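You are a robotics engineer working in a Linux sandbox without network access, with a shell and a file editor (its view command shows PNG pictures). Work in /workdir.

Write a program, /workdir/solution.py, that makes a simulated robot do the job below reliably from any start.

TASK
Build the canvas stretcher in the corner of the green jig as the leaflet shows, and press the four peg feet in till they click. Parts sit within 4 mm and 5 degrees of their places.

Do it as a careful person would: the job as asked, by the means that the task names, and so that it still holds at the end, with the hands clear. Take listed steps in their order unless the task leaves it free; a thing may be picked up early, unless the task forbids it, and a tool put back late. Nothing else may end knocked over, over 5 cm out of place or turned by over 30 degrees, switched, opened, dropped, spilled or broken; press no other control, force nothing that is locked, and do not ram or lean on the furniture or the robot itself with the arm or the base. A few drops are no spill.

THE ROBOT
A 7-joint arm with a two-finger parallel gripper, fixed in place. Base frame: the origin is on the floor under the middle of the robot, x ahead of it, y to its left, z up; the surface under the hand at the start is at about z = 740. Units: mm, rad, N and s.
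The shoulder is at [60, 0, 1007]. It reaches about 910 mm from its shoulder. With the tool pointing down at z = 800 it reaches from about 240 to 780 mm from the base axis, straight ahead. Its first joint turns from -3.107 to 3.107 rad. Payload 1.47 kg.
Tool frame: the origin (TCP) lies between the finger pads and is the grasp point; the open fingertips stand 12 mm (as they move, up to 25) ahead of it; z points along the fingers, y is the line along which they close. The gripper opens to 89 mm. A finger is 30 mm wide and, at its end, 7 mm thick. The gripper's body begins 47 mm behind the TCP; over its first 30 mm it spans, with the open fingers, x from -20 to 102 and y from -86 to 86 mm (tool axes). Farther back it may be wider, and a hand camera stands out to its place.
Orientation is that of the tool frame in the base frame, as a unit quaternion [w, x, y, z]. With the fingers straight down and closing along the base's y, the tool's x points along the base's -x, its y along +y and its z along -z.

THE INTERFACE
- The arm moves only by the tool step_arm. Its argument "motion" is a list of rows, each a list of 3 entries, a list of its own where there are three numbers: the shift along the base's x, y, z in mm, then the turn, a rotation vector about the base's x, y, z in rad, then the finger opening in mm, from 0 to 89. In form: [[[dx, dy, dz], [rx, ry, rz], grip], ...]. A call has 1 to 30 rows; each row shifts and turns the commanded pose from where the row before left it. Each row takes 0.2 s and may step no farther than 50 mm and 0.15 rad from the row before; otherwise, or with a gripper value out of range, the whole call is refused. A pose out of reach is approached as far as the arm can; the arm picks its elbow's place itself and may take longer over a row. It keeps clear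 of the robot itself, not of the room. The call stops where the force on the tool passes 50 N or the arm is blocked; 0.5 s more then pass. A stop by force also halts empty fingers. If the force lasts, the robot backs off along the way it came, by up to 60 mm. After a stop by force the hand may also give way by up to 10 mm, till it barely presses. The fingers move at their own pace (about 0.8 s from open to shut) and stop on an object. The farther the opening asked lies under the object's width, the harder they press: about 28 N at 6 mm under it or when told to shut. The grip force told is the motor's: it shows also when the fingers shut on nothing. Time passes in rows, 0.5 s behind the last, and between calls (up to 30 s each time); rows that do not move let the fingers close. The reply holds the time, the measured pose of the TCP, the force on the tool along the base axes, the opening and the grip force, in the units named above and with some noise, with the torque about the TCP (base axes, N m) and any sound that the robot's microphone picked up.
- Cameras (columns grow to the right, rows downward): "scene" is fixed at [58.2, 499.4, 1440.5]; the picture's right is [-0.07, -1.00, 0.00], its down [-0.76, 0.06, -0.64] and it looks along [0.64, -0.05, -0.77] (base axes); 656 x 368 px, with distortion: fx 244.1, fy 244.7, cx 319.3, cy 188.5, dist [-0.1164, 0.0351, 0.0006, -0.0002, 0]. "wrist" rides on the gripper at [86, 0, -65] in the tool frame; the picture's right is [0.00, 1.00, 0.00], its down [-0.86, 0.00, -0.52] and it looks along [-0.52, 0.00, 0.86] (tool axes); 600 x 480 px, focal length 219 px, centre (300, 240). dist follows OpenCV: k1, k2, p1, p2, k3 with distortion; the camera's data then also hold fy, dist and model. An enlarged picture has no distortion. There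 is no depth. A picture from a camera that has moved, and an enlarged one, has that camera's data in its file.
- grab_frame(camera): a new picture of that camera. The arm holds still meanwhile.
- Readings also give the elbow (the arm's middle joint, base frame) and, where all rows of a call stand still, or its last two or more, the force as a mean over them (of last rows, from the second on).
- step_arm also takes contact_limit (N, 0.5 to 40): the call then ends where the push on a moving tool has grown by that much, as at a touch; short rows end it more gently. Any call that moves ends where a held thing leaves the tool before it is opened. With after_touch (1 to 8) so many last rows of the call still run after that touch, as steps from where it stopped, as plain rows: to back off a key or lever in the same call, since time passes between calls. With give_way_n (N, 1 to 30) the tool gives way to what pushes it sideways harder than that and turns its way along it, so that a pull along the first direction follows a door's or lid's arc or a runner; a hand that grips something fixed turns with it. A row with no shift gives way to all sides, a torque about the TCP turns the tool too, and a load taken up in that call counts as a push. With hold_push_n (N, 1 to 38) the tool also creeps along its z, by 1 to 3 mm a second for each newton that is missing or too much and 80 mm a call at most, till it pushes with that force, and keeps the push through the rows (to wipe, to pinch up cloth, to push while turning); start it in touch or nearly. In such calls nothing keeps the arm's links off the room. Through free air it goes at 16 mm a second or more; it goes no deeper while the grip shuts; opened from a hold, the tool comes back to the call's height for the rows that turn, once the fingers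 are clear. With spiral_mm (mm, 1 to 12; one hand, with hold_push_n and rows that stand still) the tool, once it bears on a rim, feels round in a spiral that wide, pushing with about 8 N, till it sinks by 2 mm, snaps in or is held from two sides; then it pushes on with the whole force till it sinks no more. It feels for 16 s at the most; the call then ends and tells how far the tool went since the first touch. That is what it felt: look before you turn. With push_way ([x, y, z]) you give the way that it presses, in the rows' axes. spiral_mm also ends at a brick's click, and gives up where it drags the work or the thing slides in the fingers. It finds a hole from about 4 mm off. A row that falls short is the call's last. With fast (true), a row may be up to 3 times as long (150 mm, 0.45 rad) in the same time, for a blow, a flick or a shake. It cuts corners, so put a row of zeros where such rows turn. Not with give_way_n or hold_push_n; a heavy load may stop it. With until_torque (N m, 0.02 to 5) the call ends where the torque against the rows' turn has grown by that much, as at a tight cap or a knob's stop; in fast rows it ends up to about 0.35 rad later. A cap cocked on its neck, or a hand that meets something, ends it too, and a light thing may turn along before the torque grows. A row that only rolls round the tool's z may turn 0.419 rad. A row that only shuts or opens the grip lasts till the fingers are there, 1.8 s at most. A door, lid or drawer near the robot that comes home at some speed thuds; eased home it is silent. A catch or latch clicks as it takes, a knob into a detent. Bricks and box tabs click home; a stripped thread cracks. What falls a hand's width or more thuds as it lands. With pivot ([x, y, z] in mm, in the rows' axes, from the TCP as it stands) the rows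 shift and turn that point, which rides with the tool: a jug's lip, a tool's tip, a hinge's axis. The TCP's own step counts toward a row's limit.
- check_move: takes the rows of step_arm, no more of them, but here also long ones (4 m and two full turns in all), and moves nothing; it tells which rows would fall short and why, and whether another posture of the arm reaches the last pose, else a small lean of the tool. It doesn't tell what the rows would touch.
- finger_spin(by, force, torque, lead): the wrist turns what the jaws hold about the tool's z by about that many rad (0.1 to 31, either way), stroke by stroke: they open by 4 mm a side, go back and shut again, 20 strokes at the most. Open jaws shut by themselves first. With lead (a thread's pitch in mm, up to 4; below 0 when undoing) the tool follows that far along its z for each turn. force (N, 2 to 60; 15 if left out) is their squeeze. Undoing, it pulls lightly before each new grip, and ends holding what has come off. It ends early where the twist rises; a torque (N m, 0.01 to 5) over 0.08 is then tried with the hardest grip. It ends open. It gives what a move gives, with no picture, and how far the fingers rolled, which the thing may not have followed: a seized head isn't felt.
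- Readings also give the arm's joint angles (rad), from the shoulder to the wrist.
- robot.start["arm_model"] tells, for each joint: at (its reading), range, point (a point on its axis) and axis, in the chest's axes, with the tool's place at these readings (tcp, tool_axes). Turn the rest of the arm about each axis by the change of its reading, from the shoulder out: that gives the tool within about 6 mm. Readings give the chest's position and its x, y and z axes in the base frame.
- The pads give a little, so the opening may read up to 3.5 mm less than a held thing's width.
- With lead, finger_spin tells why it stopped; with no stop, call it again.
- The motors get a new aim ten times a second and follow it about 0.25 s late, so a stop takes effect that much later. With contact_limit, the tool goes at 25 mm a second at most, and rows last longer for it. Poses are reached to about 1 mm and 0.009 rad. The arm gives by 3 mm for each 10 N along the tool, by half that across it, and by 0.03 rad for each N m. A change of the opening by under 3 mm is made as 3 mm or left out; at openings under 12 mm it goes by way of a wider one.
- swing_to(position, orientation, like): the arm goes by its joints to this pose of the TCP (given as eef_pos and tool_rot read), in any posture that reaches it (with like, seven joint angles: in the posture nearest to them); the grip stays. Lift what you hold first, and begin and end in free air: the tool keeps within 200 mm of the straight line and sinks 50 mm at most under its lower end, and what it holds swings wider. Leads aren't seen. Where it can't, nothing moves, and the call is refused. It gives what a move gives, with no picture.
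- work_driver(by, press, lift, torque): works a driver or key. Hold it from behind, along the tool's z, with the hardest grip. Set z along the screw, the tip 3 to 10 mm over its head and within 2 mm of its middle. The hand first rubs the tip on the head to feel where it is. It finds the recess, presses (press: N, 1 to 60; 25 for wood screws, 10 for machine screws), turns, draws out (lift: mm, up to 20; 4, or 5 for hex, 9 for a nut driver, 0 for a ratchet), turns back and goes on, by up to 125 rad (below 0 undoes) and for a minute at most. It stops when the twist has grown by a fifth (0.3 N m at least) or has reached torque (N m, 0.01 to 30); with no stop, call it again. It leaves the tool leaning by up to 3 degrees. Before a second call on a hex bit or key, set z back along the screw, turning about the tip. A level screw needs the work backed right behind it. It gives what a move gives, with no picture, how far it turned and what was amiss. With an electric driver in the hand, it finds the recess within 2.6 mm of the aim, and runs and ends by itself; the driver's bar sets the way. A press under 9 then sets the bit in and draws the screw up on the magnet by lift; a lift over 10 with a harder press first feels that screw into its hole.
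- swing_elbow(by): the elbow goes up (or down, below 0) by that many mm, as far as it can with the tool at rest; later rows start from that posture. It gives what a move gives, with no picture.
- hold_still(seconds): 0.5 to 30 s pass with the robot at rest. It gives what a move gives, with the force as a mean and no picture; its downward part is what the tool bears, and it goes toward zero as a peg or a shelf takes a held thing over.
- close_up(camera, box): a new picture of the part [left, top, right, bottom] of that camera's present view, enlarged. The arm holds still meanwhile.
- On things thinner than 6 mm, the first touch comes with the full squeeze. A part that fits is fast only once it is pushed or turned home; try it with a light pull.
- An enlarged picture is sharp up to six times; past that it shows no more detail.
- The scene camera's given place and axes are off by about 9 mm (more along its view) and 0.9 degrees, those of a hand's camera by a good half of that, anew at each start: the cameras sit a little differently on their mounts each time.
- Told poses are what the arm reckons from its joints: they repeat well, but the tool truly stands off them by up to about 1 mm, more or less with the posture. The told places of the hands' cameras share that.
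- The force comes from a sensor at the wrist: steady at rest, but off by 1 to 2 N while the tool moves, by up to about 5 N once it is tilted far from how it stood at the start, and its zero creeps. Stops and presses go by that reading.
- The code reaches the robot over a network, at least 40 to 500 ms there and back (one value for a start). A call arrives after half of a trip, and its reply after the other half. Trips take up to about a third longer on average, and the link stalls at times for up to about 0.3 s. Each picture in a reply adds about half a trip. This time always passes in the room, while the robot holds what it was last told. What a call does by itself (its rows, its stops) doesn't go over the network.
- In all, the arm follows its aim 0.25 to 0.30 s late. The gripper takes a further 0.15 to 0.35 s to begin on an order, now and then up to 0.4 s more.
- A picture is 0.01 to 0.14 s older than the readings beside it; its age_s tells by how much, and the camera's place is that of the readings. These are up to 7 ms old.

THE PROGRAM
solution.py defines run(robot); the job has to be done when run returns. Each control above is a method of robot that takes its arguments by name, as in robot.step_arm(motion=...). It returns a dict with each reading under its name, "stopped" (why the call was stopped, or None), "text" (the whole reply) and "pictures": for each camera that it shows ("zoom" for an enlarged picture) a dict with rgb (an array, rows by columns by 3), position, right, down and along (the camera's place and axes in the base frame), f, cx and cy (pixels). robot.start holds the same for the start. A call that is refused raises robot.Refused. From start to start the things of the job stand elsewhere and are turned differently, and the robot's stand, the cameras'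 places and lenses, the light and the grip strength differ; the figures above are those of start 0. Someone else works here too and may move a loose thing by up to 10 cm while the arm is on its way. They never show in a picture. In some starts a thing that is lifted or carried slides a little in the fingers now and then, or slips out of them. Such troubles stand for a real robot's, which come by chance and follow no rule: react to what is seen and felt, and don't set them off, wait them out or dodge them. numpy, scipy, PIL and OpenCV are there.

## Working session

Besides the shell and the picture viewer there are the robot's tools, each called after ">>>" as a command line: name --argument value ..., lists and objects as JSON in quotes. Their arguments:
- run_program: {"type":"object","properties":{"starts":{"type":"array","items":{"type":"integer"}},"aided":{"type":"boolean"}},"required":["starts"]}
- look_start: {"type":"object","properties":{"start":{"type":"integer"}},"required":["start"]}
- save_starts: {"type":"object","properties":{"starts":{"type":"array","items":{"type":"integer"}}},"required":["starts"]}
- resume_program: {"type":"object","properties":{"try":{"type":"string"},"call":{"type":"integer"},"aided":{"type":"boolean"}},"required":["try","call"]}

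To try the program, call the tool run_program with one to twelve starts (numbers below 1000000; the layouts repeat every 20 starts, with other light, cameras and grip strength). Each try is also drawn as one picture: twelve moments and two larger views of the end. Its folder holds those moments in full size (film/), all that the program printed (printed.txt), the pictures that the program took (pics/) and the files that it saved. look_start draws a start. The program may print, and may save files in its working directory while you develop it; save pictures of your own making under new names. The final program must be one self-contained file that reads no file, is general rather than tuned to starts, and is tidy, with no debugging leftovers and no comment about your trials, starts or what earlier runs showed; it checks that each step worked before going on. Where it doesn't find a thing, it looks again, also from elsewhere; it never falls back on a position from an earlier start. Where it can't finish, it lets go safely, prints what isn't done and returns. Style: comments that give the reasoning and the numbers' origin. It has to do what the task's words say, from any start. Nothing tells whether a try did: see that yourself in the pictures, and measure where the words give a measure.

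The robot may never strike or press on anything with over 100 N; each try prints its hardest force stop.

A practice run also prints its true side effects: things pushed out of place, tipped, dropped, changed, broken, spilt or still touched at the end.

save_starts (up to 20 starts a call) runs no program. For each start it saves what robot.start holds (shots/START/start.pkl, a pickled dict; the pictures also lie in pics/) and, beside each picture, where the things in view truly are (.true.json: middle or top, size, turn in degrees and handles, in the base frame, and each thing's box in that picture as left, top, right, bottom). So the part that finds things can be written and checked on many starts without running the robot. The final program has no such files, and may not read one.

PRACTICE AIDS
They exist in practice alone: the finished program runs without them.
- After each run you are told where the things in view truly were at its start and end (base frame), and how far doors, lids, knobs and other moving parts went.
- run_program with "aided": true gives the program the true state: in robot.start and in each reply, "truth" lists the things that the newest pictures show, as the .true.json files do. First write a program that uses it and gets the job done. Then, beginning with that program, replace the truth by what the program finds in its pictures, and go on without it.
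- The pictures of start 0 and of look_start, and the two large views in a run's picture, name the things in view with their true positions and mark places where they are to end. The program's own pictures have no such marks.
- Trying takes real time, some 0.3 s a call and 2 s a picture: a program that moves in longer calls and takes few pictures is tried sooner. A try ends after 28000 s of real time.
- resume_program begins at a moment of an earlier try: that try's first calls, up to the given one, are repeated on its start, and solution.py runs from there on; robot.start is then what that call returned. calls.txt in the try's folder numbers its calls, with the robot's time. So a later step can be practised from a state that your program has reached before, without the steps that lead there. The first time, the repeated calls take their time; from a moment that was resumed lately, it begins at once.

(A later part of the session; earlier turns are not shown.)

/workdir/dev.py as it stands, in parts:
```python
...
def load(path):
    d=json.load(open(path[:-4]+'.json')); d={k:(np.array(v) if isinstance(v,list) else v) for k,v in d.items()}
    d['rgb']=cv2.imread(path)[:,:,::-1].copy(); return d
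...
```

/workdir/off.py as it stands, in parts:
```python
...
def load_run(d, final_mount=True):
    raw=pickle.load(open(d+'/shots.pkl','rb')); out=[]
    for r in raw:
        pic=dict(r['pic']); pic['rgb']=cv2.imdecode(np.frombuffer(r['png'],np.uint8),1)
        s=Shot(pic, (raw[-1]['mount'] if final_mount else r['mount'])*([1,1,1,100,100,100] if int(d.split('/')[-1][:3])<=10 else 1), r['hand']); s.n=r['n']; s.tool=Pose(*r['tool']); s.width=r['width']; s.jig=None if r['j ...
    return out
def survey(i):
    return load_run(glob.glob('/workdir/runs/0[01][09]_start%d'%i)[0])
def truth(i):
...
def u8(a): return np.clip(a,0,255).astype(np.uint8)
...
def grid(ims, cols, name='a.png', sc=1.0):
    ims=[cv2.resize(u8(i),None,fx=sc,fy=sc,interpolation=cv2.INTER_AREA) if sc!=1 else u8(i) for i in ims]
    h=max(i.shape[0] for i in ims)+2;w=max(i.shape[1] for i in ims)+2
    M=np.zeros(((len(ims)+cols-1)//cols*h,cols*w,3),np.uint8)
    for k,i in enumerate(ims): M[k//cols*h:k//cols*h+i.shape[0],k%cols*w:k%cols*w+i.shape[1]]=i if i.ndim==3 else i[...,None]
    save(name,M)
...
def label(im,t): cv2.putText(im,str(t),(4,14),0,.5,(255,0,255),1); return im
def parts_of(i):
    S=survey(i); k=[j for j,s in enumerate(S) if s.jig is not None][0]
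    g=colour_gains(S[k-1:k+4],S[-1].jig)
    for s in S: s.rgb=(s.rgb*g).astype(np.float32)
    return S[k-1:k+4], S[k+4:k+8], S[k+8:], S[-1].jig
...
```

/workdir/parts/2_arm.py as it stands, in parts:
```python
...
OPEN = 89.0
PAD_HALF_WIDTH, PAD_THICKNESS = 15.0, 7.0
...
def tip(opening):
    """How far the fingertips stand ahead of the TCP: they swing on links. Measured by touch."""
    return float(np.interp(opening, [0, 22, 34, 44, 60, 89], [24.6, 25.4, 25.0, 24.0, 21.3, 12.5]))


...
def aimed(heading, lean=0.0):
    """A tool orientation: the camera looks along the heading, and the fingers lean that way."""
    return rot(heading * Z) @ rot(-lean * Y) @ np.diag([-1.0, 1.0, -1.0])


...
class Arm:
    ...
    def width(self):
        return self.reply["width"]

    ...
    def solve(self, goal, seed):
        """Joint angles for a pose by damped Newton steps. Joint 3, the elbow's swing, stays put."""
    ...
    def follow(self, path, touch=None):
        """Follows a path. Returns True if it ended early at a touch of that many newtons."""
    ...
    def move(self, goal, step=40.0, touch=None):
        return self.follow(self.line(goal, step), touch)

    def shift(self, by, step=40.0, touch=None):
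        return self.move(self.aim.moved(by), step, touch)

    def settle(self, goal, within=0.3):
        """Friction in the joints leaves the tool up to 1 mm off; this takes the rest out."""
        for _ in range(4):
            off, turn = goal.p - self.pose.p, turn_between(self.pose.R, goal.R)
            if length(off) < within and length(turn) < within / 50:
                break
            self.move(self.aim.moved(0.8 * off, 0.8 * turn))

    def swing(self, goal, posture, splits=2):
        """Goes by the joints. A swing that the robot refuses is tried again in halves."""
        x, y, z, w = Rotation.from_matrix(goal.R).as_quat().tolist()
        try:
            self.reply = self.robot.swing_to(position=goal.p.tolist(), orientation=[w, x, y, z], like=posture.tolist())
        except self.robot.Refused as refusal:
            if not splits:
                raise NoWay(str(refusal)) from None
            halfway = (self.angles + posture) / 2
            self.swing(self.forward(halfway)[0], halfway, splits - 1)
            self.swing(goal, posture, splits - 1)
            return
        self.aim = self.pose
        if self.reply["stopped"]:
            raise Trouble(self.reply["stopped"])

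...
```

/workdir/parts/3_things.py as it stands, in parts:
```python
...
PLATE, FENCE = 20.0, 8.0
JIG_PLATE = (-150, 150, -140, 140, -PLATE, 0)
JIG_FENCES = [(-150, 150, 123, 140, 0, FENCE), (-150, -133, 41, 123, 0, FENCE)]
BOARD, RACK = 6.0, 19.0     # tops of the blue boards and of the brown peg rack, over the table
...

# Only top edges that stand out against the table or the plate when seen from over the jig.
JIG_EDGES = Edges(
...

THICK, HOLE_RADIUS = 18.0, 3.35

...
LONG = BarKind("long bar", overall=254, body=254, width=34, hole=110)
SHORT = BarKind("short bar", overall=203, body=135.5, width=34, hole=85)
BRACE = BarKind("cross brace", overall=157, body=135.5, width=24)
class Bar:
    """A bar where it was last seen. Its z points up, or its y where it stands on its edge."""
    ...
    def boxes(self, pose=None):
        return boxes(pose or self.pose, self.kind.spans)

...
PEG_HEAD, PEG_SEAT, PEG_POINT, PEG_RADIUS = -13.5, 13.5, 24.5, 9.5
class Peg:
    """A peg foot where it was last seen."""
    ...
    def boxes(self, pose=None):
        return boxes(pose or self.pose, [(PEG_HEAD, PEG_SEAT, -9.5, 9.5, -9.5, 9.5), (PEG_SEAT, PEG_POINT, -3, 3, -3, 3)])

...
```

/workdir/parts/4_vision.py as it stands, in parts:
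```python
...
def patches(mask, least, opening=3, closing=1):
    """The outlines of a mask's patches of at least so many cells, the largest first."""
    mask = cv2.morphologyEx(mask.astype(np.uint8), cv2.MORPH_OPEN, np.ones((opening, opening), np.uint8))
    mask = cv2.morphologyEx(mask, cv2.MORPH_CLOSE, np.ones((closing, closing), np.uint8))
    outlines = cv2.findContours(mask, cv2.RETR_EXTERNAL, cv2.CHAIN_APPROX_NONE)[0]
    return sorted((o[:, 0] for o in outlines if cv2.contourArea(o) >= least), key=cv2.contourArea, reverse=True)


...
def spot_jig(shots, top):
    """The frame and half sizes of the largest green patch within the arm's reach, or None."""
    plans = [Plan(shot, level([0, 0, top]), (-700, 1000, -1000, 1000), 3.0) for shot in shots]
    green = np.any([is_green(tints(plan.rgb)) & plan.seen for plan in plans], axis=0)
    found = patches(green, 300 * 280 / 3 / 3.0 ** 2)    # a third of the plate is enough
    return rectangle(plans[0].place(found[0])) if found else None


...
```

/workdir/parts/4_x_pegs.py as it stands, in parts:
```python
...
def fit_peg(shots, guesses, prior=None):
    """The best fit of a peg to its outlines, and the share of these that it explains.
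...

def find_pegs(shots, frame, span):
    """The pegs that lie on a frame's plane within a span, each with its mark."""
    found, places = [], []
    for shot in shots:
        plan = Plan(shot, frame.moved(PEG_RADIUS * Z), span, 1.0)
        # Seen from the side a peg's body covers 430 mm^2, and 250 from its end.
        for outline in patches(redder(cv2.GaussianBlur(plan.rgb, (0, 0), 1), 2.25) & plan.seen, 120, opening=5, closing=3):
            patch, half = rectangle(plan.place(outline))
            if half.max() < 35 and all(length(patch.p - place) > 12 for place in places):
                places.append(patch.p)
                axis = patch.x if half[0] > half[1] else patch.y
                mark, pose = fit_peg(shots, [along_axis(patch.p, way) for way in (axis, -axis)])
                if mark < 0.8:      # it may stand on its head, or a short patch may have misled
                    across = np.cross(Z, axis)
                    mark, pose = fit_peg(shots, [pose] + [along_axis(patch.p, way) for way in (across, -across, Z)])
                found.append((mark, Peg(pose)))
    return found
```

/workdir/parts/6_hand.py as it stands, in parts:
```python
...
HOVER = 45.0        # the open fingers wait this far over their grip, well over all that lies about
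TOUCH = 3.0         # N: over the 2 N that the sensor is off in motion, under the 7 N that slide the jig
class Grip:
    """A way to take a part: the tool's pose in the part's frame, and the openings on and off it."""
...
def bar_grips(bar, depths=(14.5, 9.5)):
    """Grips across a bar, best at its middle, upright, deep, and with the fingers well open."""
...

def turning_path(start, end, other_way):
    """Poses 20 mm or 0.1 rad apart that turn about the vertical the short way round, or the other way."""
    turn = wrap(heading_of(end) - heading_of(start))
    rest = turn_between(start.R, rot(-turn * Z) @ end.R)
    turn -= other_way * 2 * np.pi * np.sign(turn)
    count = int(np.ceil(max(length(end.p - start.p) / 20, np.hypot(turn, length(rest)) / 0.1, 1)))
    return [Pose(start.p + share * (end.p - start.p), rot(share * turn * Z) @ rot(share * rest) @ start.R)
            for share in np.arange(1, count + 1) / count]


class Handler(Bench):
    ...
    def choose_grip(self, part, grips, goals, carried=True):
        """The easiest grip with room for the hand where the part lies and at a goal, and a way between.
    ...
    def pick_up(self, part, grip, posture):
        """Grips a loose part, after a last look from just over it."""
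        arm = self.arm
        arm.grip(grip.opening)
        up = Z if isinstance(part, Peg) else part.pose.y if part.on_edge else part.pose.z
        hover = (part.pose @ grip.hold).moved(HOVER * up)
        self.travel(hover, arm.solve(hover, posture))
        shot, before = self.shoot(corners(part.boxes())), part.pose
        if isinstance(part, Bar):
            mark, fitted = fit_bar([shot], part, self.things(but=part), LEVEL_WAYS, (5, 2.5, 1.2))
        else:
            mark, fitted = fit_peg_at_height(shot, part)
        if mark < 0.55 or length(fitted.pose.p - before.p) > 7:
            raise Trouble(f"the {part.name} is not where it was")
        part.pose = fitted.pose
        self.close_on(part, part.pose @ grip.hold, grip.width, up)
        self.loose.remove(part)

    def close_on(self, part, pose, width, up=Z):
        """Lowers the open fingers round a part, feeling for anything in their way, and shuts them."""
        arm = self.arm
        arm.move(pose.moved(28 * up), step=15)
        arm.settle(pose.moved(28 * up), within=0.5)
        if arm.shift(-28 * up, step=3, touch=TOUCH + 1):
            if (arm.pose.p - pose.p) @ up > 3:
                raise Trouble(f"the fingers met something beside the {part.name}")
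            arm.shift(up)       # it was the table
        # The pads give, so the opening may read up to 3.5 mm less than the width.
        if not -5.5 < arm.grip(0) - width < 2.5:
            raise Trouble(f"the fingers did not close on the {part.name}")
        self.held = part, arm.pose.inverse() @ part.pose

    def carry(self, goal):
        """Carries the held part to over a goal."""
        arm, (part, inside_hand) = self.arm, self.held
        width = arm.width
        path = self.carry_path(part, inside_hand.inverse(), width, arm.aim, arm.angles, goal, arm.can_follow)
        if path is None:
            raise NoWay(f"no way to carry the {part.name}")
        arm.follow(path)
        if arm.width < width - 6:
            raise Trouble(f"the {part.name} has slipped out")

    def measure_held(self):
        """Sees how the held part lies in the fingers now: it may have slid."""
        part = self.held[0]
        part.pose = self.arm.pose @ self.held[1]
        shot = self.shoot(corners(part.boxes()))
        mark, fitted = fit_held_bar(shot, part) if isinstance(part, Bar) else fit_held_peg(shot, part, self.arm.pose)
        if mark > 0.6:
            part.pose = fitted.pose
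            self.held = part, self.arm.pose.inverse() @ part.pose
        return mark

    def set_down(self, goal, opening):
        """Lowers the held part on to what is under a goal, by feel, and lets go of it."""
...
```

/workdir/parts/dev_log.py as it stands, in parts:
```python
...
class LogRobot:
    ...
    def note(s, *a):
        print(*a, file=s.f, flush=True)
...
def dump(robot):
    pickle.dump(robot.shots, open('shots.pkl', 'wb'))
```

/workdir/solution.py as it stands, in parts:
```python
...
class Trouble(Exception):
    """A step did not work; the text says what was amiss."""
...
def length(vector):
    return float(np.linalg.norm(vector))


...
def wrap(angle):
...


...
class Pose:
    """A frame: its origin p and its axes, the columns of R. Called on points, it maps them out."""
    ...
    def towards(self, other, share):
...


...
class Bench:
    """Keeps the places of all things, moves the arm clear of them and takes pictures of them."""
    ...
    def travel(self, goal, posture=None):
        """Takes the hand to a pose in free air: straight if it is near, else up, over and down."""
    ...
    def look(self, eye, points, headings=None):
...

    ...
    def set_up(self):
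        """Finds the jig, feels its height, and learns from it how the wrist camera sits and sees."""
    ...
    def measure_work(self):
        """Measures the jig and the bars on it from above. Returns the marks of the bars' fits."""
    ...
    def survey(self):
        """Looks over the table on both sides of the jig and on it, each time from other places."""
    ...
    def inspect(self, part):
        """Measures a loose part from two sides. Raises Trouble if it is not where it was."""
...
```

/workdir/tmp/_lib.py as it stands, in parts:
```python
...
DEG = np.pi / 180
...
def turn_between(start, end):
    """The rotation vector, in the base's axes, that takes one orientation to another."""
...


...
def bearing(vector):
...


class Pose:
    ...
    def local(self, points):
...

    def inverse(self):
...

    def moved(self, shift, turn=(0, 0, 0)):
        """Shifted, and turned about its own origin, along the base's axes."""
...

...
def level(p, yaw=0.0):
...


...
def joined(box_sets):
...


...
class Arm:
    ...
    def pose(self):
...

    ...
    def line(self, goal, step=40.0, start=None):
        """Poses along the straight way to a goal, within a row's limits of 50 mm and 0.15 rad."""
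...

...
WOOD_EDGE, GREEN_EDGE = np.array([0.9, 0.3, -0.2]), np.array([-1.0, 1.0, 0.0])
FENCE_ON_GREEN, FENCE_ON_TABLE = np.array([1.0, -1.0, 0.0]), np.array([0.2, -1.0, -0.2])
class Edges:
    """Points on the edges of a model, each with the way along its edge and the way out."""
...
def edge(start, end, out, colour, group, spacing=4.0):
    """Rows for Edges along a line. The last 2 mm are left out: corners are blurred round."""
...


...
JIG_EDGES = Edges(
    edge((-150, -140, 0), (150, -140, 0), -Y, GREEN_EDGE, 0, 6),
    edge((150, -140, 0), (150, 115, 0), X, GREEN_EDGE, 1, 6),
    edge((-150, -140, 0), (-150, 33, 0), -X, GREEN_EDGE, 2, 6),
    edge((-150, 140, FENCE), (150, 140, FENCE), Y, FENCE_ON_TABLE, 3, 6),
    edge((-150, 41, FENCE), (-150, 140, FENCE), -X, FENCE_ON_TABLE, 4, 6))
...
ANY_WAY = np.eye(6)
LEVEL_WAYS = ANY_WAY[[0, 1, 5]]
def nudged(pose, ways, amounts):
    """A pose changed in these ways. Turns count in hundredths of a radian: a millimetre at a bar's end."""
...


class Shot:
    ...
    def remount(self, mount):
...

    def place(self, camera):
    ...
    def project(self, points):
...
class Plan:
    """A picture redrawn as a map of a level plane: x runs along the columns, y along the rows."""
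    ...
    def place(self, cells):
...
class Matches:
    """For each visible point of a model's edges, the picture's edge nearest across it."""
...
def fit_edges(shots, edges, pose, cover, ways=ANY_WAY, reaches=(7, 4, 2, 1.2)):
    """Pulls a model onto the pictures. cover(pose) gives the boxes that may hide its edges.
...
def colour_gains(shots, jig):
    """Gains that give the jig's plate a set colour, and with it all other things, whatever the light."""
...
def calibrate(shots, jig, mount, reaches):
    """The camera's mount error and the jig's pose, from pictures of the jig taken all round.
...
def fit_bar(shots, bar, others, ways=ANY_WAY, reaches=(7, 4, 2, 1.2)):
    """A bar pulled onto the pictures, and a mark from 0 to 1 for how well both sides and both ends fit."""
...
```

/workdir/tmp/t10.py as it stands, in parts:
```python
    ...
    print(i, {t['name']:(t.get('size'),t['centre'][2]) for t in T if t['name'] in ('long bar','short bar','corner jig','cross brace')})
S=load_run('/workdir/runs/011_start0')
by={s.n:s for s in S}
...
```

```bash
cd /workdir
cat > tmp/t11.py <<'EOF'
from off import *
import _lib
def model(hx,hy,zf,fx,fy):
    return Edges(
    edge((-hx, -hy, 0), (hx, -hy, 0), -Y, GREEN_EDGE, 0, 6),
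    edge((hx, -hy, 0), (hx, 115, 0), X, GREEN_EDGE, 1, 6),
    edge((-hx, -hy, 0), (-hx, 33, 0), -X, GREEN_EDGE, 2, 6),
    edge((-hx, fy, zf), (hx, fy, zf), Y, FENCE_ON_TABLE, 3, 6),
    edge((-fx, 41, zf), (-fx, 140, zf), -X, FENCE_ON_TABLE, 4, 6))
def go(shots,jig,mount):
    for s in shots: s.remount(mount)
    found=[Matches(s,JIG_EDGES,jig,2,joined([])) for s in shots]
    def misses(v):
        for s in shots: s.remount(v[:6])
        t=nudged(jig,LEVEL_WAYS,v[6:9]).moved(v[14]*Z); out=[]
        for m in found:
            P=m.edges.points.copy(); g=m.edges.group
            P[g==1,0]+=v[9]; P[g==2,0]-=v[9]; P[g==0,1]-=v[10]; P[g==3,1]+=v[10]; P[g==4,0]-=v[11]; P[g>=3,2]+=v[12]
            out.append(((m.shot.project(t(P))-m.pixels)*m.normals).sum(1)/m.scale*np.clip((m.contrast-.03)/.08,0,1))
        return np.concatenate(out+[0.02*v])
    b=least_squares(misses,np.r_[mount,np.zeros(9)],loss='soft_l1',f_scale=.3)
    return b.x, np.median(np.abs(b.fun))
R=[]
for i in range(20):
    c,_,_,jig=parts_of(i)
    raw=pickle.load(open(glob.glob('runs/0[01][09]_start%d'%i)[0]+'/shots.pkl','rb'))
    v,e=go(c,jig,raw[-1]['mount']*[1,1,1,100,100,100]); R.append(np.r_[v[9:13],v[14]+jig.p[2]-760,v[2]])
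R=np.array(R); print('dhx dhy dfx dzf z mountz'); print(R.mean(0).round(2), R.std(0).round(2))
S=load_run('/workdir/runs/011_start0'); raw=pickle.load(open('runs/011_start0/shots.pkl','rb'))
v,e=go(S[1:10],S[12].jig,raw[-1]['mount']); print(v.round(2),e)
by={s.n:s for s in S}
grid([by[n].rgb for n in (21,25,139,222)],2)
EOF
./py tmp/t11.py
```

```text
dhx dhy dfx dzf z mountz
[-0.43 -0.67 -0.69 -0.23 -0.87  0.76] [0.26 0.26 0.27 0.19 0.72 5.66]
[ 2.84  1.54  5.35 -0.39  0.04  0.49  0.02  0.08 -0.   -0.31 -0.38 -0.18
 -0.64 -0.    0.96] 0.10503285984612964
```

View /workdir/tmp/a.png

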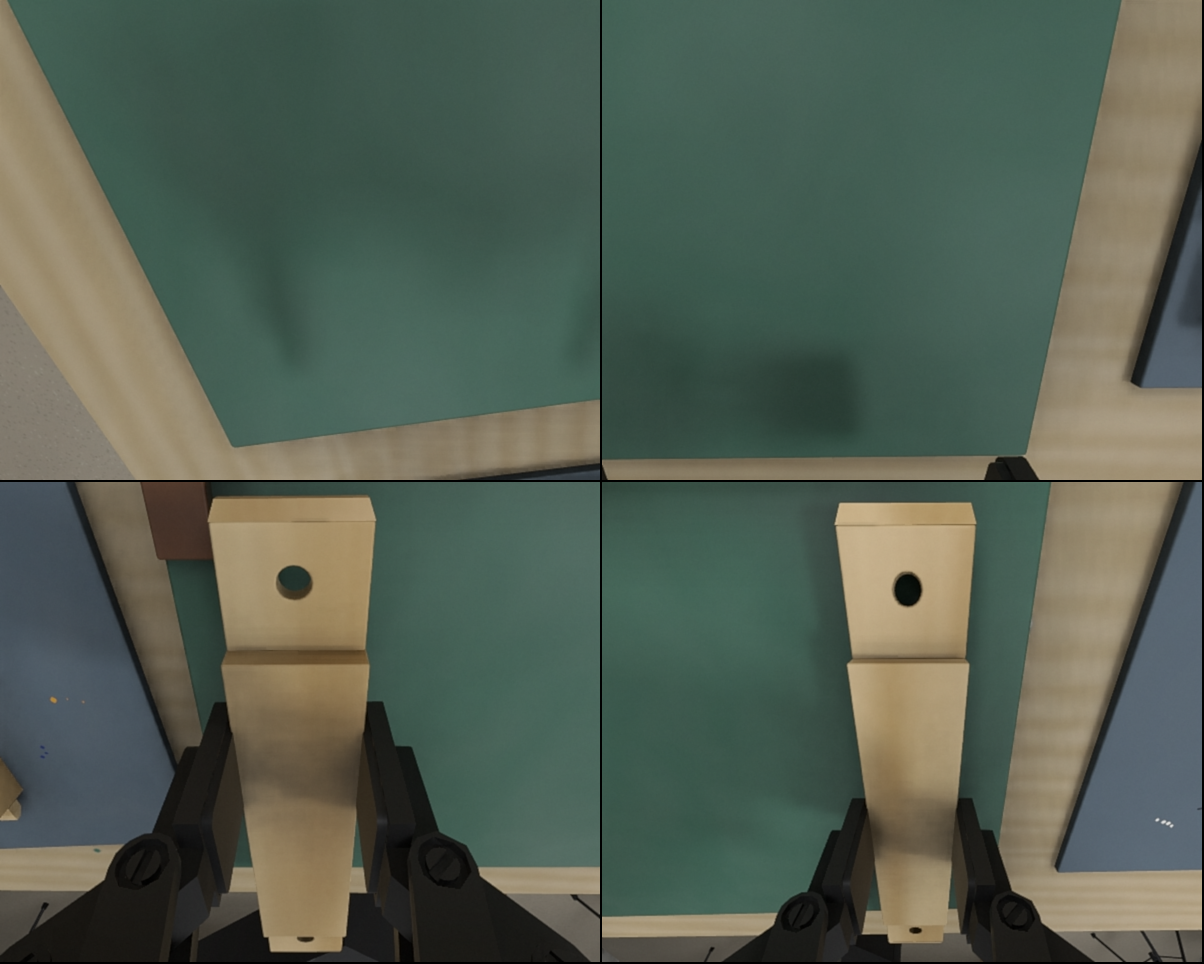

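```bash
cd /workdir && python3 - <<'EOF'
p='parts/3_things.py'; s=open(p).read()
old=s[s.index("# Only top edges that stand out"):s.index("THICK, HOLE_RADIUS")]
new='''def jig_edges(inset=0.6):
    """The jig's top edges that stand out against the table. They are rounded, so they look set in."""
    x, y, plate, fence = JIG_PLATE[1] - inset, JIG_PLATE[3] - inset, -inset, FENCE - inset
    return Edges(edge((-x, -y, plate), (x, -y, plate), -Y, GREEN_EDGE, 0, 6),
                 edge((x, -y, plate), (x, 115, plate), X, GREEN_EDGE, 1, 6),
                 edge((-x, -y, plate), (-x, 33, plate), -X, GREEN_EDGE, 2, 6),
                 edge((-x, y, fence), (x, y, fence), Y, FENCE_ON_TABLE, 3, 6),
                 edge((-x, 41, fence), (-x, y, fence), -X, FENCE_ON_TABLE, 4, 6))


JIG_EDGES = jig_edges()

'''
open(p,'w').write(s.replace(old,new))
EOF
cat > tmp/t10.py <<'EOF'
from off import *
S=load_run('/workdir/runs/011_start0')
raw=pickle.load(open('runs/011_start0/shots.pkl','rb'))
by={s.n:s for s in S}
mount,jig,e=calibrate(S[1:10],S[12].jig,raw[-1]['mount'],(3,2,1.2)); print(mount.round(2),jig.p.round(2),e)
g=colour_gains(S[2:6],S[-1].jig)
for s in S: s.rgb=(s.rgb*g).astype(np.float32); s.remount(mount)
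ims=[]
for n in (76,96,108,125):
    s=by[n]; jig=by[108].jig if n==96 else s.jig
    seen,shares=fit_edges([s],JIG_EDGES,jig,lambda _:joined([]),reaches=(6,3,1.2))
    print(n,' jig seen rel', jig.local(seen.p).round(2), (turn_between(jig.R,seen.R)@jig.R/DEG).round(2))
    jig=level([*seen.p[:2],jig.p[2]],bearing(seen.x)); s.place(jig@seen.inverse()@s.camera)
    bar=Bar(LONG, jig@level([-6+(13 if n==76 else 1),106-17,9],np.pi))
    for ways in (LEVEL_WAYS,ANY_WAY):
        m,f=fit_bar([s],bar,boxes(jig,JIG_FENCES),ways,(4,2,1.2))
        print('  ',round(m,2),jig.local(f.pose.p).round(2),(turn_between(bar.pose.R,f.pose.R)@jig.R/DEG).round(2))
for n in (108,336):
  s=by[n]; jig=s.jig
  seen,shares=fit_edges([s],JIG_EDGES,jig,lambda _:joined([]),reaches=(6,3,1.2)); jig=level([*seen.p[:2],jig.p[2]],bearing(seen.x)); s.place(jig@seen.inverse()@s.camera)
  for z in (0,8,18):
    pl=Plan(s, jig.moved(z*Z), (-156,-108,30,145), 0.2); im=u8(pl.rgb*1.5)[::-1].copy()
    for u in (-150,-133): cv2.line(im,(int((u+156)/.2),0),(int((u+156)/.2),700),(255,0,255),1)
    for v in (140,123): cv2.line(im,(0,im.shape[0]-1-int((v-30)/.2)),(700,im.shape[0]-1-int((v-30)/.2)),(255,0,255),1)
    ims.append(label(im,z))
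grid(ims,6)
EOF
./py tmp/t10.py
```

```text
[ 2.8   0.78  6.99 -0.37  0.04  0.5 ] [420.44 364.46 760.24] 0.12972201137751246
76  jig seen rel [-0.02  0.01 -0.84] [-0.13 -0.1  -0.09]
   1.0 [ 6.92 87.96  9.  ] [ 0.    0.   -0.49]
   1.0 [ 6.87 87.86  9.49] [ 0.23 -0.01 -0.49]
96  jig seen rel [-0.06  0.18 -0.15] [-0.09 -0.12 -0.01]
   1.0 [-4.54 89.27  9.  ] [ 0.    0.   -0.27]
   1.0 [-4.49 89.21  9.33] [ 0.26  0.04 -0.26]
108  jig seen rel [-0.16  0.58  0.01] [-0.05 -0.13  0.  ]
   1.0 [-4.58 87.87  9.  ] [ 0.    0.   -0.14]
   1.0 [-4.63 87.81  9.39] [ 0.28 -0.06 -0.16]
125  jig seen rel [-2.28  0.31  0.15] [-0.06 -0.1   0.37]
   0.37 [-4.53 89.23  9.  ] [ 0.    0.   -0.34]
   0.31 [-13.33  87.82  28.19] [12.54 -0.28 -0.43]
```

View /workdir/tmp/a.png

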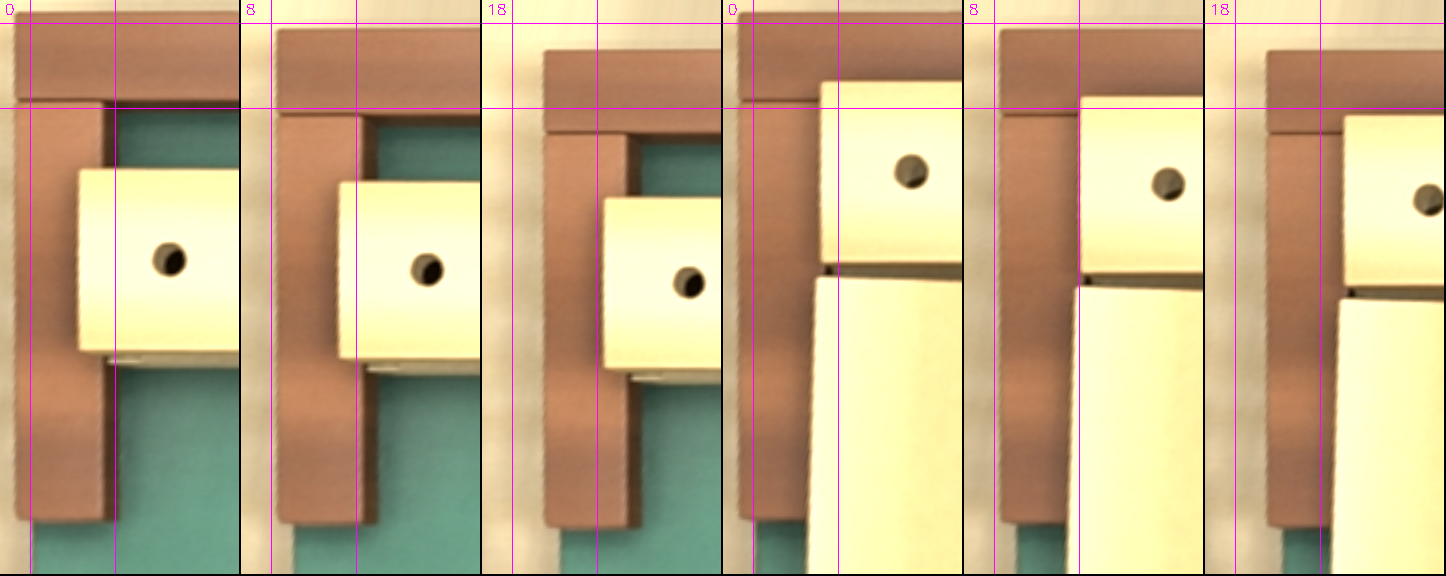

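```bash
cd /workdir
python3 - <<'EOF'
import re
def sub(p, old, new, count=1):
    s=open(p).read(); assert old in s, (p, old); open(p,'w').write(s.replace(old,new,count))
sub('parts/3_things.py','JIG_FENCES = [(-150, 150, 123, 140, 0, FENCE), (-150, -133, 41, 123, 0, FENCE)]','JIG_FENCES = [(-150, 150, 122, 140, 0, FENCE), (-150, -132, 41, 122, 0, FENCE)]')
s=open('parts/2_arm.py').read()
old=s[s.index("    def settle(self"):s.index("    def swing(self")]
new='''    def true_up(self, way):
        """After a move along a way, takes up the error across it, so that the next move makes it good.

        The arm answers only once its aim is 1 mm off, so an error cannot be nudged out on the spot.
        """
        self.aim = self.pose.moved(((self.aim.p - self.pose.p) @ way) * way)

    def arrive(self, goal, way, run=3.0):
        """Comes to a goal along a way, true across it to about 0.3 mm."""
        self.follow(self.line(goal.moved(-2 * run * way), 15) + self.line(goal.moved(-run * way), 1, goal.moved(-2 * run * way)))
        self.true_up(way)
        self.move(goal, step=1)

'''
open('parts/2_arm.py','w').write(s.replace(old,new))
sub('parts/4_vision.py',"found = patches(green, 300 * 280 / 3 / 3.0 ** 2)    # a third of the plate is enough",
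    "found = patches(green, 300 * 280 / 3 / 3.0 ** 2, closing=17)    # a third of the plate will do; bars are bridged")
sub('parts/4_x_pegs.py','def find_pegs(','''def fit_peg_at_height(shot, peg):
    """As fit_peg, from one picture: the peg's height and slope are kept."""
    mark, pose = fit_peg([shot], [peg.pose], lambda pose: 3 * (pose([[-15, 0, 0], [15, 0, 0]]) - peg.pose([[-15, 0, 0], [15, 0, 0]]))[:, 2])
    return mark, Peg(pose)


def fit_held_peg(shot, peg):
    """As fit_peg, for a peg between the pads; its size in the picture tells how far off it is."""
    mark, pose = fit_peg([shot], [peg.pose])
    return mark, Peg(pose)


def find_pegs(''')
s=open('parts/6_hand.py').read()
s=s.replace("fit_held_peg(shot, part, self.arm.pose)","fit_held_peg(shot, part)")
old=s[s.index("    def close_on(self"):s.index("    def carry(self")]
new='''    def lower_round(self, part, pose, up=Z):
        """Lowers the open fingers round a part, feeling for anything in their way."""
        arm = self.arm
        arm.arrive(pose.moved(28 * up), -up)
        if arm.move(pose, step=3, touch=TOUCH + 1):
            if (arm.pose.p - pose.p) @ up > 3:
                raise Trouble(f"the fingers met something beside the {part.name}")
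            arm.shift(1.5 * up)     # it was the table

    def close_on(self, part, width):
        # The pads give, so the opening may read up to 3.5 mm less than the width.
        if not -5.5 < self.arm.grip(0) - width < 2.5:
            raise Trouble(f"the fingers did not close on the {part.name}")

'''
s=s.replace(old,new)
s=s.replace('''        self.close_on(part, part.pose @ grip.hold, grip.width, up)
        self.loose.remove(part)
''','''        pose = part.pose @ grip.hold
        if isinstance(part, Bar):
            self.lower_round(part, pose, up)
        else:       # the fingertips go right down, to get well round the peg
            self.lower_round(part, pose.moved(4 * Z))
            arm.shift(-8 * Z, step=0.6, touch=TOUCH - 0.5)
        self.close_on(part, grip.width)
        # Shutting draws the part to the middle between the pads.
        inside_hand = arm.pose.inverse() @ part.pose
        self.held = part, Pose(inside_hand.p * [1, 0, 1], grip.hold.R.T)
        self.loose.remove(part)
''')
s=s.replace('''def turning_path(''','''def peg_grips(headings, leans):
    """Grips across a lying peg. With the heading 0 its pin points the way that the camera looks."""
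    for heading, (rank, lean), room in itertools.product(headings, enumerate(np.array(leans) * DEG), (22, 14, 8)):
        R = aimed(heading, lean)
        # The pads' lowest corner skims the table; so set, they bear on both the head and the flange.
        tips = np.array([3, 0, 1.5 - PEG_RADIUS + PAD_HALF_WIDTH * abs(np.sin(lean))])
        yield Grip(Pose(tips - tip(2 * PEG_RADIUS) * R[:, 2], R), 2 * PEG_RADIUS, 2 * PEG_RADIUS + room, rank / 4 + (22 - room) / 20)


def turning_path(''')
open('parts/6_hand.py','w').write(s)
EOF
cat > parts/7_job.py <<'EOF'


# ---------------------------------------------------------------------------------------------
# The job
# ---------------------------------------------------------------------------------------------

# The first long bar's place on the jig, 1 mm off the short fence so that nothing rubs on that.
# The other places are in this bar's frame, whose y points out of its mortise and whose x to the left.
CORNER_BAR = level([JIG_FENCES[1][1] + LONG.half + 1.0, JIG_FENCES[0][2] - LONG.width / 2, THICK / 2], np.pi)


class Job(Handler):
    def bring(self, kind, place):
        """Fetches a bar of a kind and sets it down at a place on the jig."""
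        bars = [part for part in self.loose if part.name == kind.name]
        if not bars:
            raise Trouble(f"no {kind.name} is to be seen")
        bar = min(bars, key=lambda part: length(part.pose.p - place.p))
        self.inspect(bar)
        goals = [place] if kind is LONG else [place, place @ level([0, 0, 0], np.pi)]
        grip, posture, goal = self.choose_grip(bar, bar_grips(bar), goals)
        self.pick_up(bar, grip, posture)
        self.carry(goal)
        self.measure_held()
        self.set_down(goal, grip.width + 14)
        self.loose.remove(bar)
        bar.pose = level([*bar.pose.p[:2], goal.p[2]], bearing(bar.pose.x))
        if kind is not LONG and bar.pose.x @ place.x < 0:
            bar.pose = bar.pose @ level([0, 0, 0], np.pi)
        bar.slider, bar.bias = None, Pose([0, 0, 0])
        self.built.append(bar)
        return bar

    def slide(self, bar, place, home):
        """Takes a bar on the jig by its upper part, lines it up with a place and slides it there."""
        arm, inward = self.arm, self.jig.y
        if bar.slider is None:
            grips = (grip for grip in bar_grips(bar, depths=(7.5,)) if grip.opening == grip.width + 24)
            bar.slider = self.choose_grip(bar, grips, [place], carried=False)[:2]
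        grip, posture = bar.slider
        start, end = bar.pose @ bar.bias @ grip.hold, place @ bar.bias @ grip.hold
        way = (end.p - start.p) @ inward
        lined_up = end.moved(-way * inward)
        # Shutting the fingers draws the bar to their middle, more finely than the arm could nudge it.
        taken = lined_up.moved(((start.p - lined_up.p) @ bar.pose.x) * bar.pose.x)
        taken = start.towards(taken, min(1, 6 / (length(taken.p - start.p) + 40 * length(turn_between(start.R, taken.R)) + 1e-6)))
        arm.grip(grip.opening)
        self.travel(taken.moved(HOVER * Z), arm.solve(taken.moved(HOVER * Z), posture))
        self.lower_round(bar, taken.moved(-5 * inward))
        arm.arrive(taken, inward, 2.5)
        self.close_on(bar, grip.width)
        taken_at = arm.pose
        self.dbg('taken', taken)
        lined_up, end = lined_up.moved(0.2 * Z), end.moved(0.2 * Z)
        stuck = length(lined_up.p - taken.p) > 0.8 and arm.move(lined_up, step=1.5, touch=TOUCH)
        if not stuck and way > 12:
            stuck = arm.move(lined_up.moved(3 * inward), step=1, touch=TOUCH)
            self.dbg('lead', lined_up.moved(3 * inward))
            arm.true_up(inward)
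            stuck = stuck or arm.move(lined_up.moved(7 * inward), step=1, touch=TOUCH)
            self.dbg('trued', lined_up.moved(7 * inward))
        if not stuck and way > 5:
            stuck = arm.move(end.moved(-3.5 * inward), step=1.8, touch=TOUCH)
        if not stuck and home:
            arm.move(end.moved(2 * inward), step=0.4, touch=TOUCH)
        self.dbg('end', end)
        felt = arm.pose @ grip.hold.inverse()
        seen = place.moved((arm.pose.p - end.p) * [1, 1, 0])
        arm.grip(grip.opening)
        arm.shift(HOVER * Z, step=15)
        bar.pose = seen
        marks = self.measure_work()
        bar.bias = level([0, np.clip(bar.pose.local(felt.p)[1], -3, 3), 0], np.clip(wrap(bearing(felt.x) - bearing(bar.pose.x)), -0.02, 0.02))
        print('   bias', bar.bias.p[1].round(2), round(bearing(bar.bias.x) / DEG, 2), 'marks', [round(m, 2) for m in marks.values()], 'jig', self.jig.p[:2].round(1), round(bearing(self.jig.x) / DEG, 2))

    def dbg(self, what, goal):
        self.robot.note('   DBG', what, ((self.arm.pose.p - goal.p) @ self.jig.R).round(2), (1000 * turn_between(goal.R, self.arm.pose.R) @ self.jig.R).round(1))

    def off(self, bar, place):
        ends = [[way * (bar.kind.hole or bar.kind.half), 0, 0] for way in (-1, 1)]
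        return ((bar.pose(ends) - place(ends)) @ self.jig.R)[:, :2]

    def settle_bar(self, bar, place_of):
        self.measure_work()
        if bar.kind is not LONG:
            self.slide(bar, place_of().moved(2 * self.jig.x + ((bar.pose.p - place_of().p) @ self.jig.y) * self.jig.y), home=False)
        for _ in range(4):
            off = self.off(bar, place_of())
            print(bar.name, 'off', off.round(2).tolist())
            if np.abs(off).max() < 1.0:
                return
            self.slide(bar, place_of(), home=True)

    def build_frame(self):
        def first():
            return self.built[0].pose
        steps = [(LONG, lambda: self.jig @ CORNER_BAR, (5, -22)),
                 (SHORT, lambda: first() @ level([LONG.hole, SHORT.hole, 0], np.pi / 2), (5, -44)),
                 (SHORT, lambda: first() @ level([-LONG.hole, SHORT.hole, 0], np.pi / 2), (0, -44)),
                 (BRACE, lambda: first() @ level([0, SHORT.hole, 0], np.pi / 2), (0, -22)),
                 (LONG, lambda: first() @ level([0, 2 * SHORT.hole, 0], np.pi), (0, -43))]
        for kind, place_of, (right, far) in steps:
            bar = self.bring(kind, place_of().moved(self.jig.R @ [right, far, 0]))
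            self.settle_bar(bar, place_of)
            self.checkpoint()
EOF
cat >> parts/dev_log.py <<'EOF'
def checkpoint(self):
    import copyreg
    st = {k: v for k, v in self.__dict__.items() if k not in ('robot', 'arm')}
    def enc(o):
        if isinstance(o, Pose): return ('Pose', o.p, o.R)
        if isinstance(o, BarKind): return ('Kind', o.name)
        if isinstance(o, (Bar, Peg, Grip)): return ('Obj', type(o).__name__, {k: enc(v) for k, v in o.__dict__.items() if k != 'edges'})
        if isinstance(o, (list, tuple)): return ('List', [enc(v) for v in o])
        if isinstance(o, dict): return ('Dict', {k: enc(v) for k, v in o.items()})
        return ('Raw', o)
    st['_aim'], st['_opening'], st['_n'] = self.arm.aim, self.arm.opening, self.robot.n
    self.robot.hold_still(seconds=0.5)
    st['_n'] = self.robot.n; st['_model'] = {k: self.robot.start[k] for k in ('arm_model', 'chest position')}
    pickle.dump(enc(st), open('state_%d.pkl' % self.robot.n, 'wb')); print('checkpoint', self.robot.n)
Bench.checkpoint = checkpoint
def restore(robot, blob):
    import base64
    def dec(t):
        if t[0] == 'Pose': return Pose(t[1], t[2])
        if t[0] == 'Kind': return {k.name: k for k in (LONG, SHORT, BRACE)}[t[1]]
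        if t[0] == 'Obj':
            o = object.__new__(globals()[t[1]]); o.__dict__.update({k: dec(v) for k, v in t[2].items()})
            if t[1] == 'Bar': o.edges = o.kind.on_edge if o.on_edge else o.kind.flat
            return o
        if t[0] == 'List': return [dec(v) for v in t[1]]
        if t[0] == 'Dict': return {k: dec(v) for k, v in t[1].items()}
        return t[1]
    st = dec(pickle.loads(base64.b64decode(blob)))
    robot.start = {**st.pop('_model'), **robot.start}
    b = Job(robot); b.arm.aim, b.arm.opening, robot.n = st.pop('_aim'), st.pop('_opening'), st.pop('_n')
    b.__dict__.update(st)
    return b
EOF
cat > parts/dev_run.py <<'EOF'
def run(robot):
    robot = LogRobot(robot)
    try:
        b = Job(robot)
        b.set_up(); print('jig', b.jig.p.round(2), round(bearing(b.jig.x)/DEG,2), b.mount.round(2))
        b.survey(); show(b); b.checkpoint()
        b.build_frame()
        for bar in b.built: print(bar.name, b.jig.local(bar.pose.p).round(2), round(wrap(bearing(bar.pose.x)-bearing(b.jig.x))/DEG,2))
        for bar in (b.built[0], b.built[4]):
            for x in (-110, 110):
                h = bar.pose([x, 0, 9])
                b.look(h + 150*Z, h + np.array([(i, j, 0) for i in (-25, 25) for j in (-25, 25)]))
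        b.checkpoint()
    finally:
        dump(robot)
EOF
./build.sh parts/dev_log.py parts/dev_run.py && python3 -c "import ast;ast.parse(open('solution.py').read())"
```

```text
(no output)
```

>>> run_program --starts '[0]'

```text
start 0: the program crashed; ended at 62 s after 49 calls; force stops 0; side effects: none; picture: runs/013_start0/film.png
truly, at the start (base frame, mm): long bar middle [172.0, 597.0, 755.0], turned -131.0 degrees; long bar middle [271.0, 517.0, 755.0], turned -131.0 degrees; cross brace middle [207.0, 541.0, 755.0], turned -131.0 degrees; short bar middle [582.0, 209.0, 755.0], turned -135.0 degrees; short bar middle [553.0, 92.0, 755.0], turned -128.0 degrees; peg foot middle [559.0, -9.0, 749.0], turned 0.0 degrees; peg foot middle [654.0, 60.0, 755.0], turned 54.0 degrees; peg foot middle [716.0, 296.0, 749.0], turned -76.0 degrees; peg foot middle [771.0, 242.0, 749.0], turned -43.0 degrees; corner jig middle [421.0, 364.0, 754.0], turned -45.0 degrees; short bar board middle [626.0, 159.0, 749.0], turned -45.0 degrees
truly, at the end (base frame, mm): long bar middle [172.0, 597.0, 755.0], turned -131.0 degrees; long bar middle [271.0, 517.0, 755.0], turned -131.0 degrees; cross brace middle [207.0, 541.0, 755.0], turned -131.0 degrees; short bar middle [582.0, 209.0, 755.0], turned -135.0 degrees; short bar middle [553.0, 92.0, 755.0], turned -128.0 degrees; peg foot middle [559.0, -9.0, 749.0], turned 0.0 degrees; peg foot middle [654.0, 60.0, 755.0], turned 54.0 degrees; peg foot middle [716.0, 296.0, 749.0], turned -76.0 degrees; peg foot middle [771.0, 242.0, 749.0], turned -43.0 degrees; long bar board middle [220.0, 556.0, 743.0], turned -41.0 degrees; yellow towel middle [176.0, 864.0, 762.0], its own corners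 [[105.0, 855.0, 741.0], [138.0, 769.0, 768.0], [175.0, 768.0, 741.0], [319.0, 918.0, 743.0]], 28% lying open
jig [420.36 364.37 760.24] -45.03 [ 3.13  0.97  6.95 -0.37  0.01  0.35]
Traceback (most recent call last):
  File "solution.py", line 1682, in run
    b.survey(); show(b); b.checkpoint()
                ^^^^
NameError: name 'show' is not defined. Did you mean: 'Shot'?
```

```bash
cd /workdir && cat >> parts/dev_log.py <<'EOF'
def show(b):
    print('  ', [(p.name[:5], *p.pose.p.round().astype(int).tolist(), round(bearing(p.pose.x)/DEG)) for p in b.loose])
EOF
cat > lint.py <<'EOF'
import ast, builtins, symtable, sys, re
src=open('/workdir/solution.py').read(); tree=ast.parse(src)
top=symtable.symtable(src,'s','exec'); defined={s.get_name() for s in top.get_symbols() if s.is_assigned() or s.is_imported() or s.is_namespace()}|set(dir(builtins))
used=set()
def walk(t):
    for s in t.get_symbols():
        if s.is_referenced() and (s.is_global() or t is top):
            used.add(s.get_name())
            if s.get_name() not in defined: print('UNDEFINED',s.get_name(),'in',t.get_name())
    for c in t.get_children(): walk(c)
walk(top)
attrs={n.attr for n in ast.walk(tree) if isinstance(n,ast.Attribute) and isinstance(n.ctx,ast.Load)}
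meth={f.name for c in tree.body if isinstance(c,ast.ClassDef) for f in c.body if isinstance(f,ast.FunctionDef)}
stored={n.attr for n in ast.walk(tree) if isinstance(n,ast.Attribute) and isinstance(n.ctx,ast.Store)}
for n in ast.walk(tree):
    if isinstance(n,ast.Attribute) and isinstance(n.value,ast.Name) and n.value.id in('self','arm') and n.attr not in meth|stored|{'__dict__','name'}: print('ATTR?',n.attr,n.lineno)
if len(sys.argv)>1:
    print('unused',sorted(defined-used-set(dir(builtins))),sorted(m for m in meth-attrs if not m.startswith('__')), sorted(stored-attrs))
EOF
cat build.sh; echo 'python3 lint.py' >> build.sh; ./build.sh parts/dev_log.py parts/dev_run.py
```

```text
#!/bin/bash
cd /workdir; cat parts/[1-9]_*.py "$@" > solution.py; python3 -c "import ast;ast.parse(open('solution.py').read())"
```

>>> run_program --starts '[0]'

```text
start 0: the program crashed; ended at 184 s after 111 calls; force stops 0; side effects: st side0 is still touched; picture: runs/014_start0/film.png
truly, at the start (base frame, mm): long bar middle [172.0, 597.0, 755.0], turned -131.0 degrees; long bar middle [271.0, 517.0, 755.0], turned -131.0 degrees; cross brace middle [207.0, 541.0, 755.0], turned -131.0 degrees; short bar middle [582.0, 209.0, 755.0], turned -135.0 degrees; short bar middle [553.0, 92.0, 755.0], turned -128.0 degrees; peg foot middle [559.0, -9.0, 749.0], turned 0.0 degrees; peg foot middle [654.0, 60.0, 755.0], turned 54.0 degrees; peg foot middle [716.0, 296.0, 749.0], turned -76.0 degrees; peg foot middle [771.0, 242.0, 749.0], turned -43.0 degrees; corner jig middle [421.0, 364.0, 754.0], turned -45.0 degrees; short bar board middle [626.0, 159.0, 749.0], turned -45.0 degrees
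truly, at the end (base frame, mm): long bar middle [172.0, 597.0, 755.0], turned -131.0 degrees; long bar middle [492.0, 441.0, 769.0], turned -45.0 degrees; cross brace middle [207.0, 541.0, 755.0], turned -131.0 degrees; short bar middle [347.0, 447.0, 792.0], turned -135.0 degrees; short bar middle [553.0, 92.0, 755.0], turned -128.0 degrees; corner jig middle [421.0, 364.0, 754.0], turned -45.0 degrees; long bar board middle [220.0, 556.0, 743.0], turned -41.0 degrees; stretcher leaflet middle [724.0, 499.0, 873.0], turned -47.0 degrees; short bar board middle [626.0, 159.0, 749.0], turned -45.0 degrees; yellow towel middle [176.0, 864.0, 762.0], its own corners [[105.0, 855.0, 741.0], [138.0, 769.0, 768.0], [175.0, 768.0, 741.0], [319.0, 918.0, 743.0]], 28% lying open
jig [420.42 364.62 760.24] -45.04 [ 3.05  0.67  6.9  -0.43  0.    0.37]
   [('peg f', 717, 291, 749, 103), ('peg f', 775, 239, 749, 138), ('peg f', 564, -9, 749, 177), ('peg f', 656, 64, 755, -126), ('short', 582, 209, 755, 45), ('short', 553, 93, 755, 52), ('long ', 271, 517, 755, 49), ('long ', 172, 598, 757, 49), ('cross', 207, 541, 757, 49)]
checkpoint 50
long bar off [[3.7, -21.48], [3.7, -21.8]]
   bias -0.3 0.18 marks [1.0] jig [420.2 364.4] -45.12
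long bar off [[-0.05, -0.26], [-0.05, -0.34]]
checkpoint 95
Traceback (most recent call last):
  File "solution.py", line 1685, in run
    b.build_frame()
    ~~~~~~~~~~~~~^^
  File "solution.py", line 1602, in build_frame
    bar = self.bring(kind, place_of().moved(self.jig.R @ [right, far, 0]))
  File "solution.py", line 1524, in bring
    self.set_down(goal, grip.width + 14)
    ~~~~~~~~~~~~~^^^^^^^^^^^^^^^^^^^^^^^
  File "solution.py", line 1491, in set_down
    raise Trouble(f"something is in the {part.name}'s way")
<run_path>.Trouble: something is in the short bar's way
```

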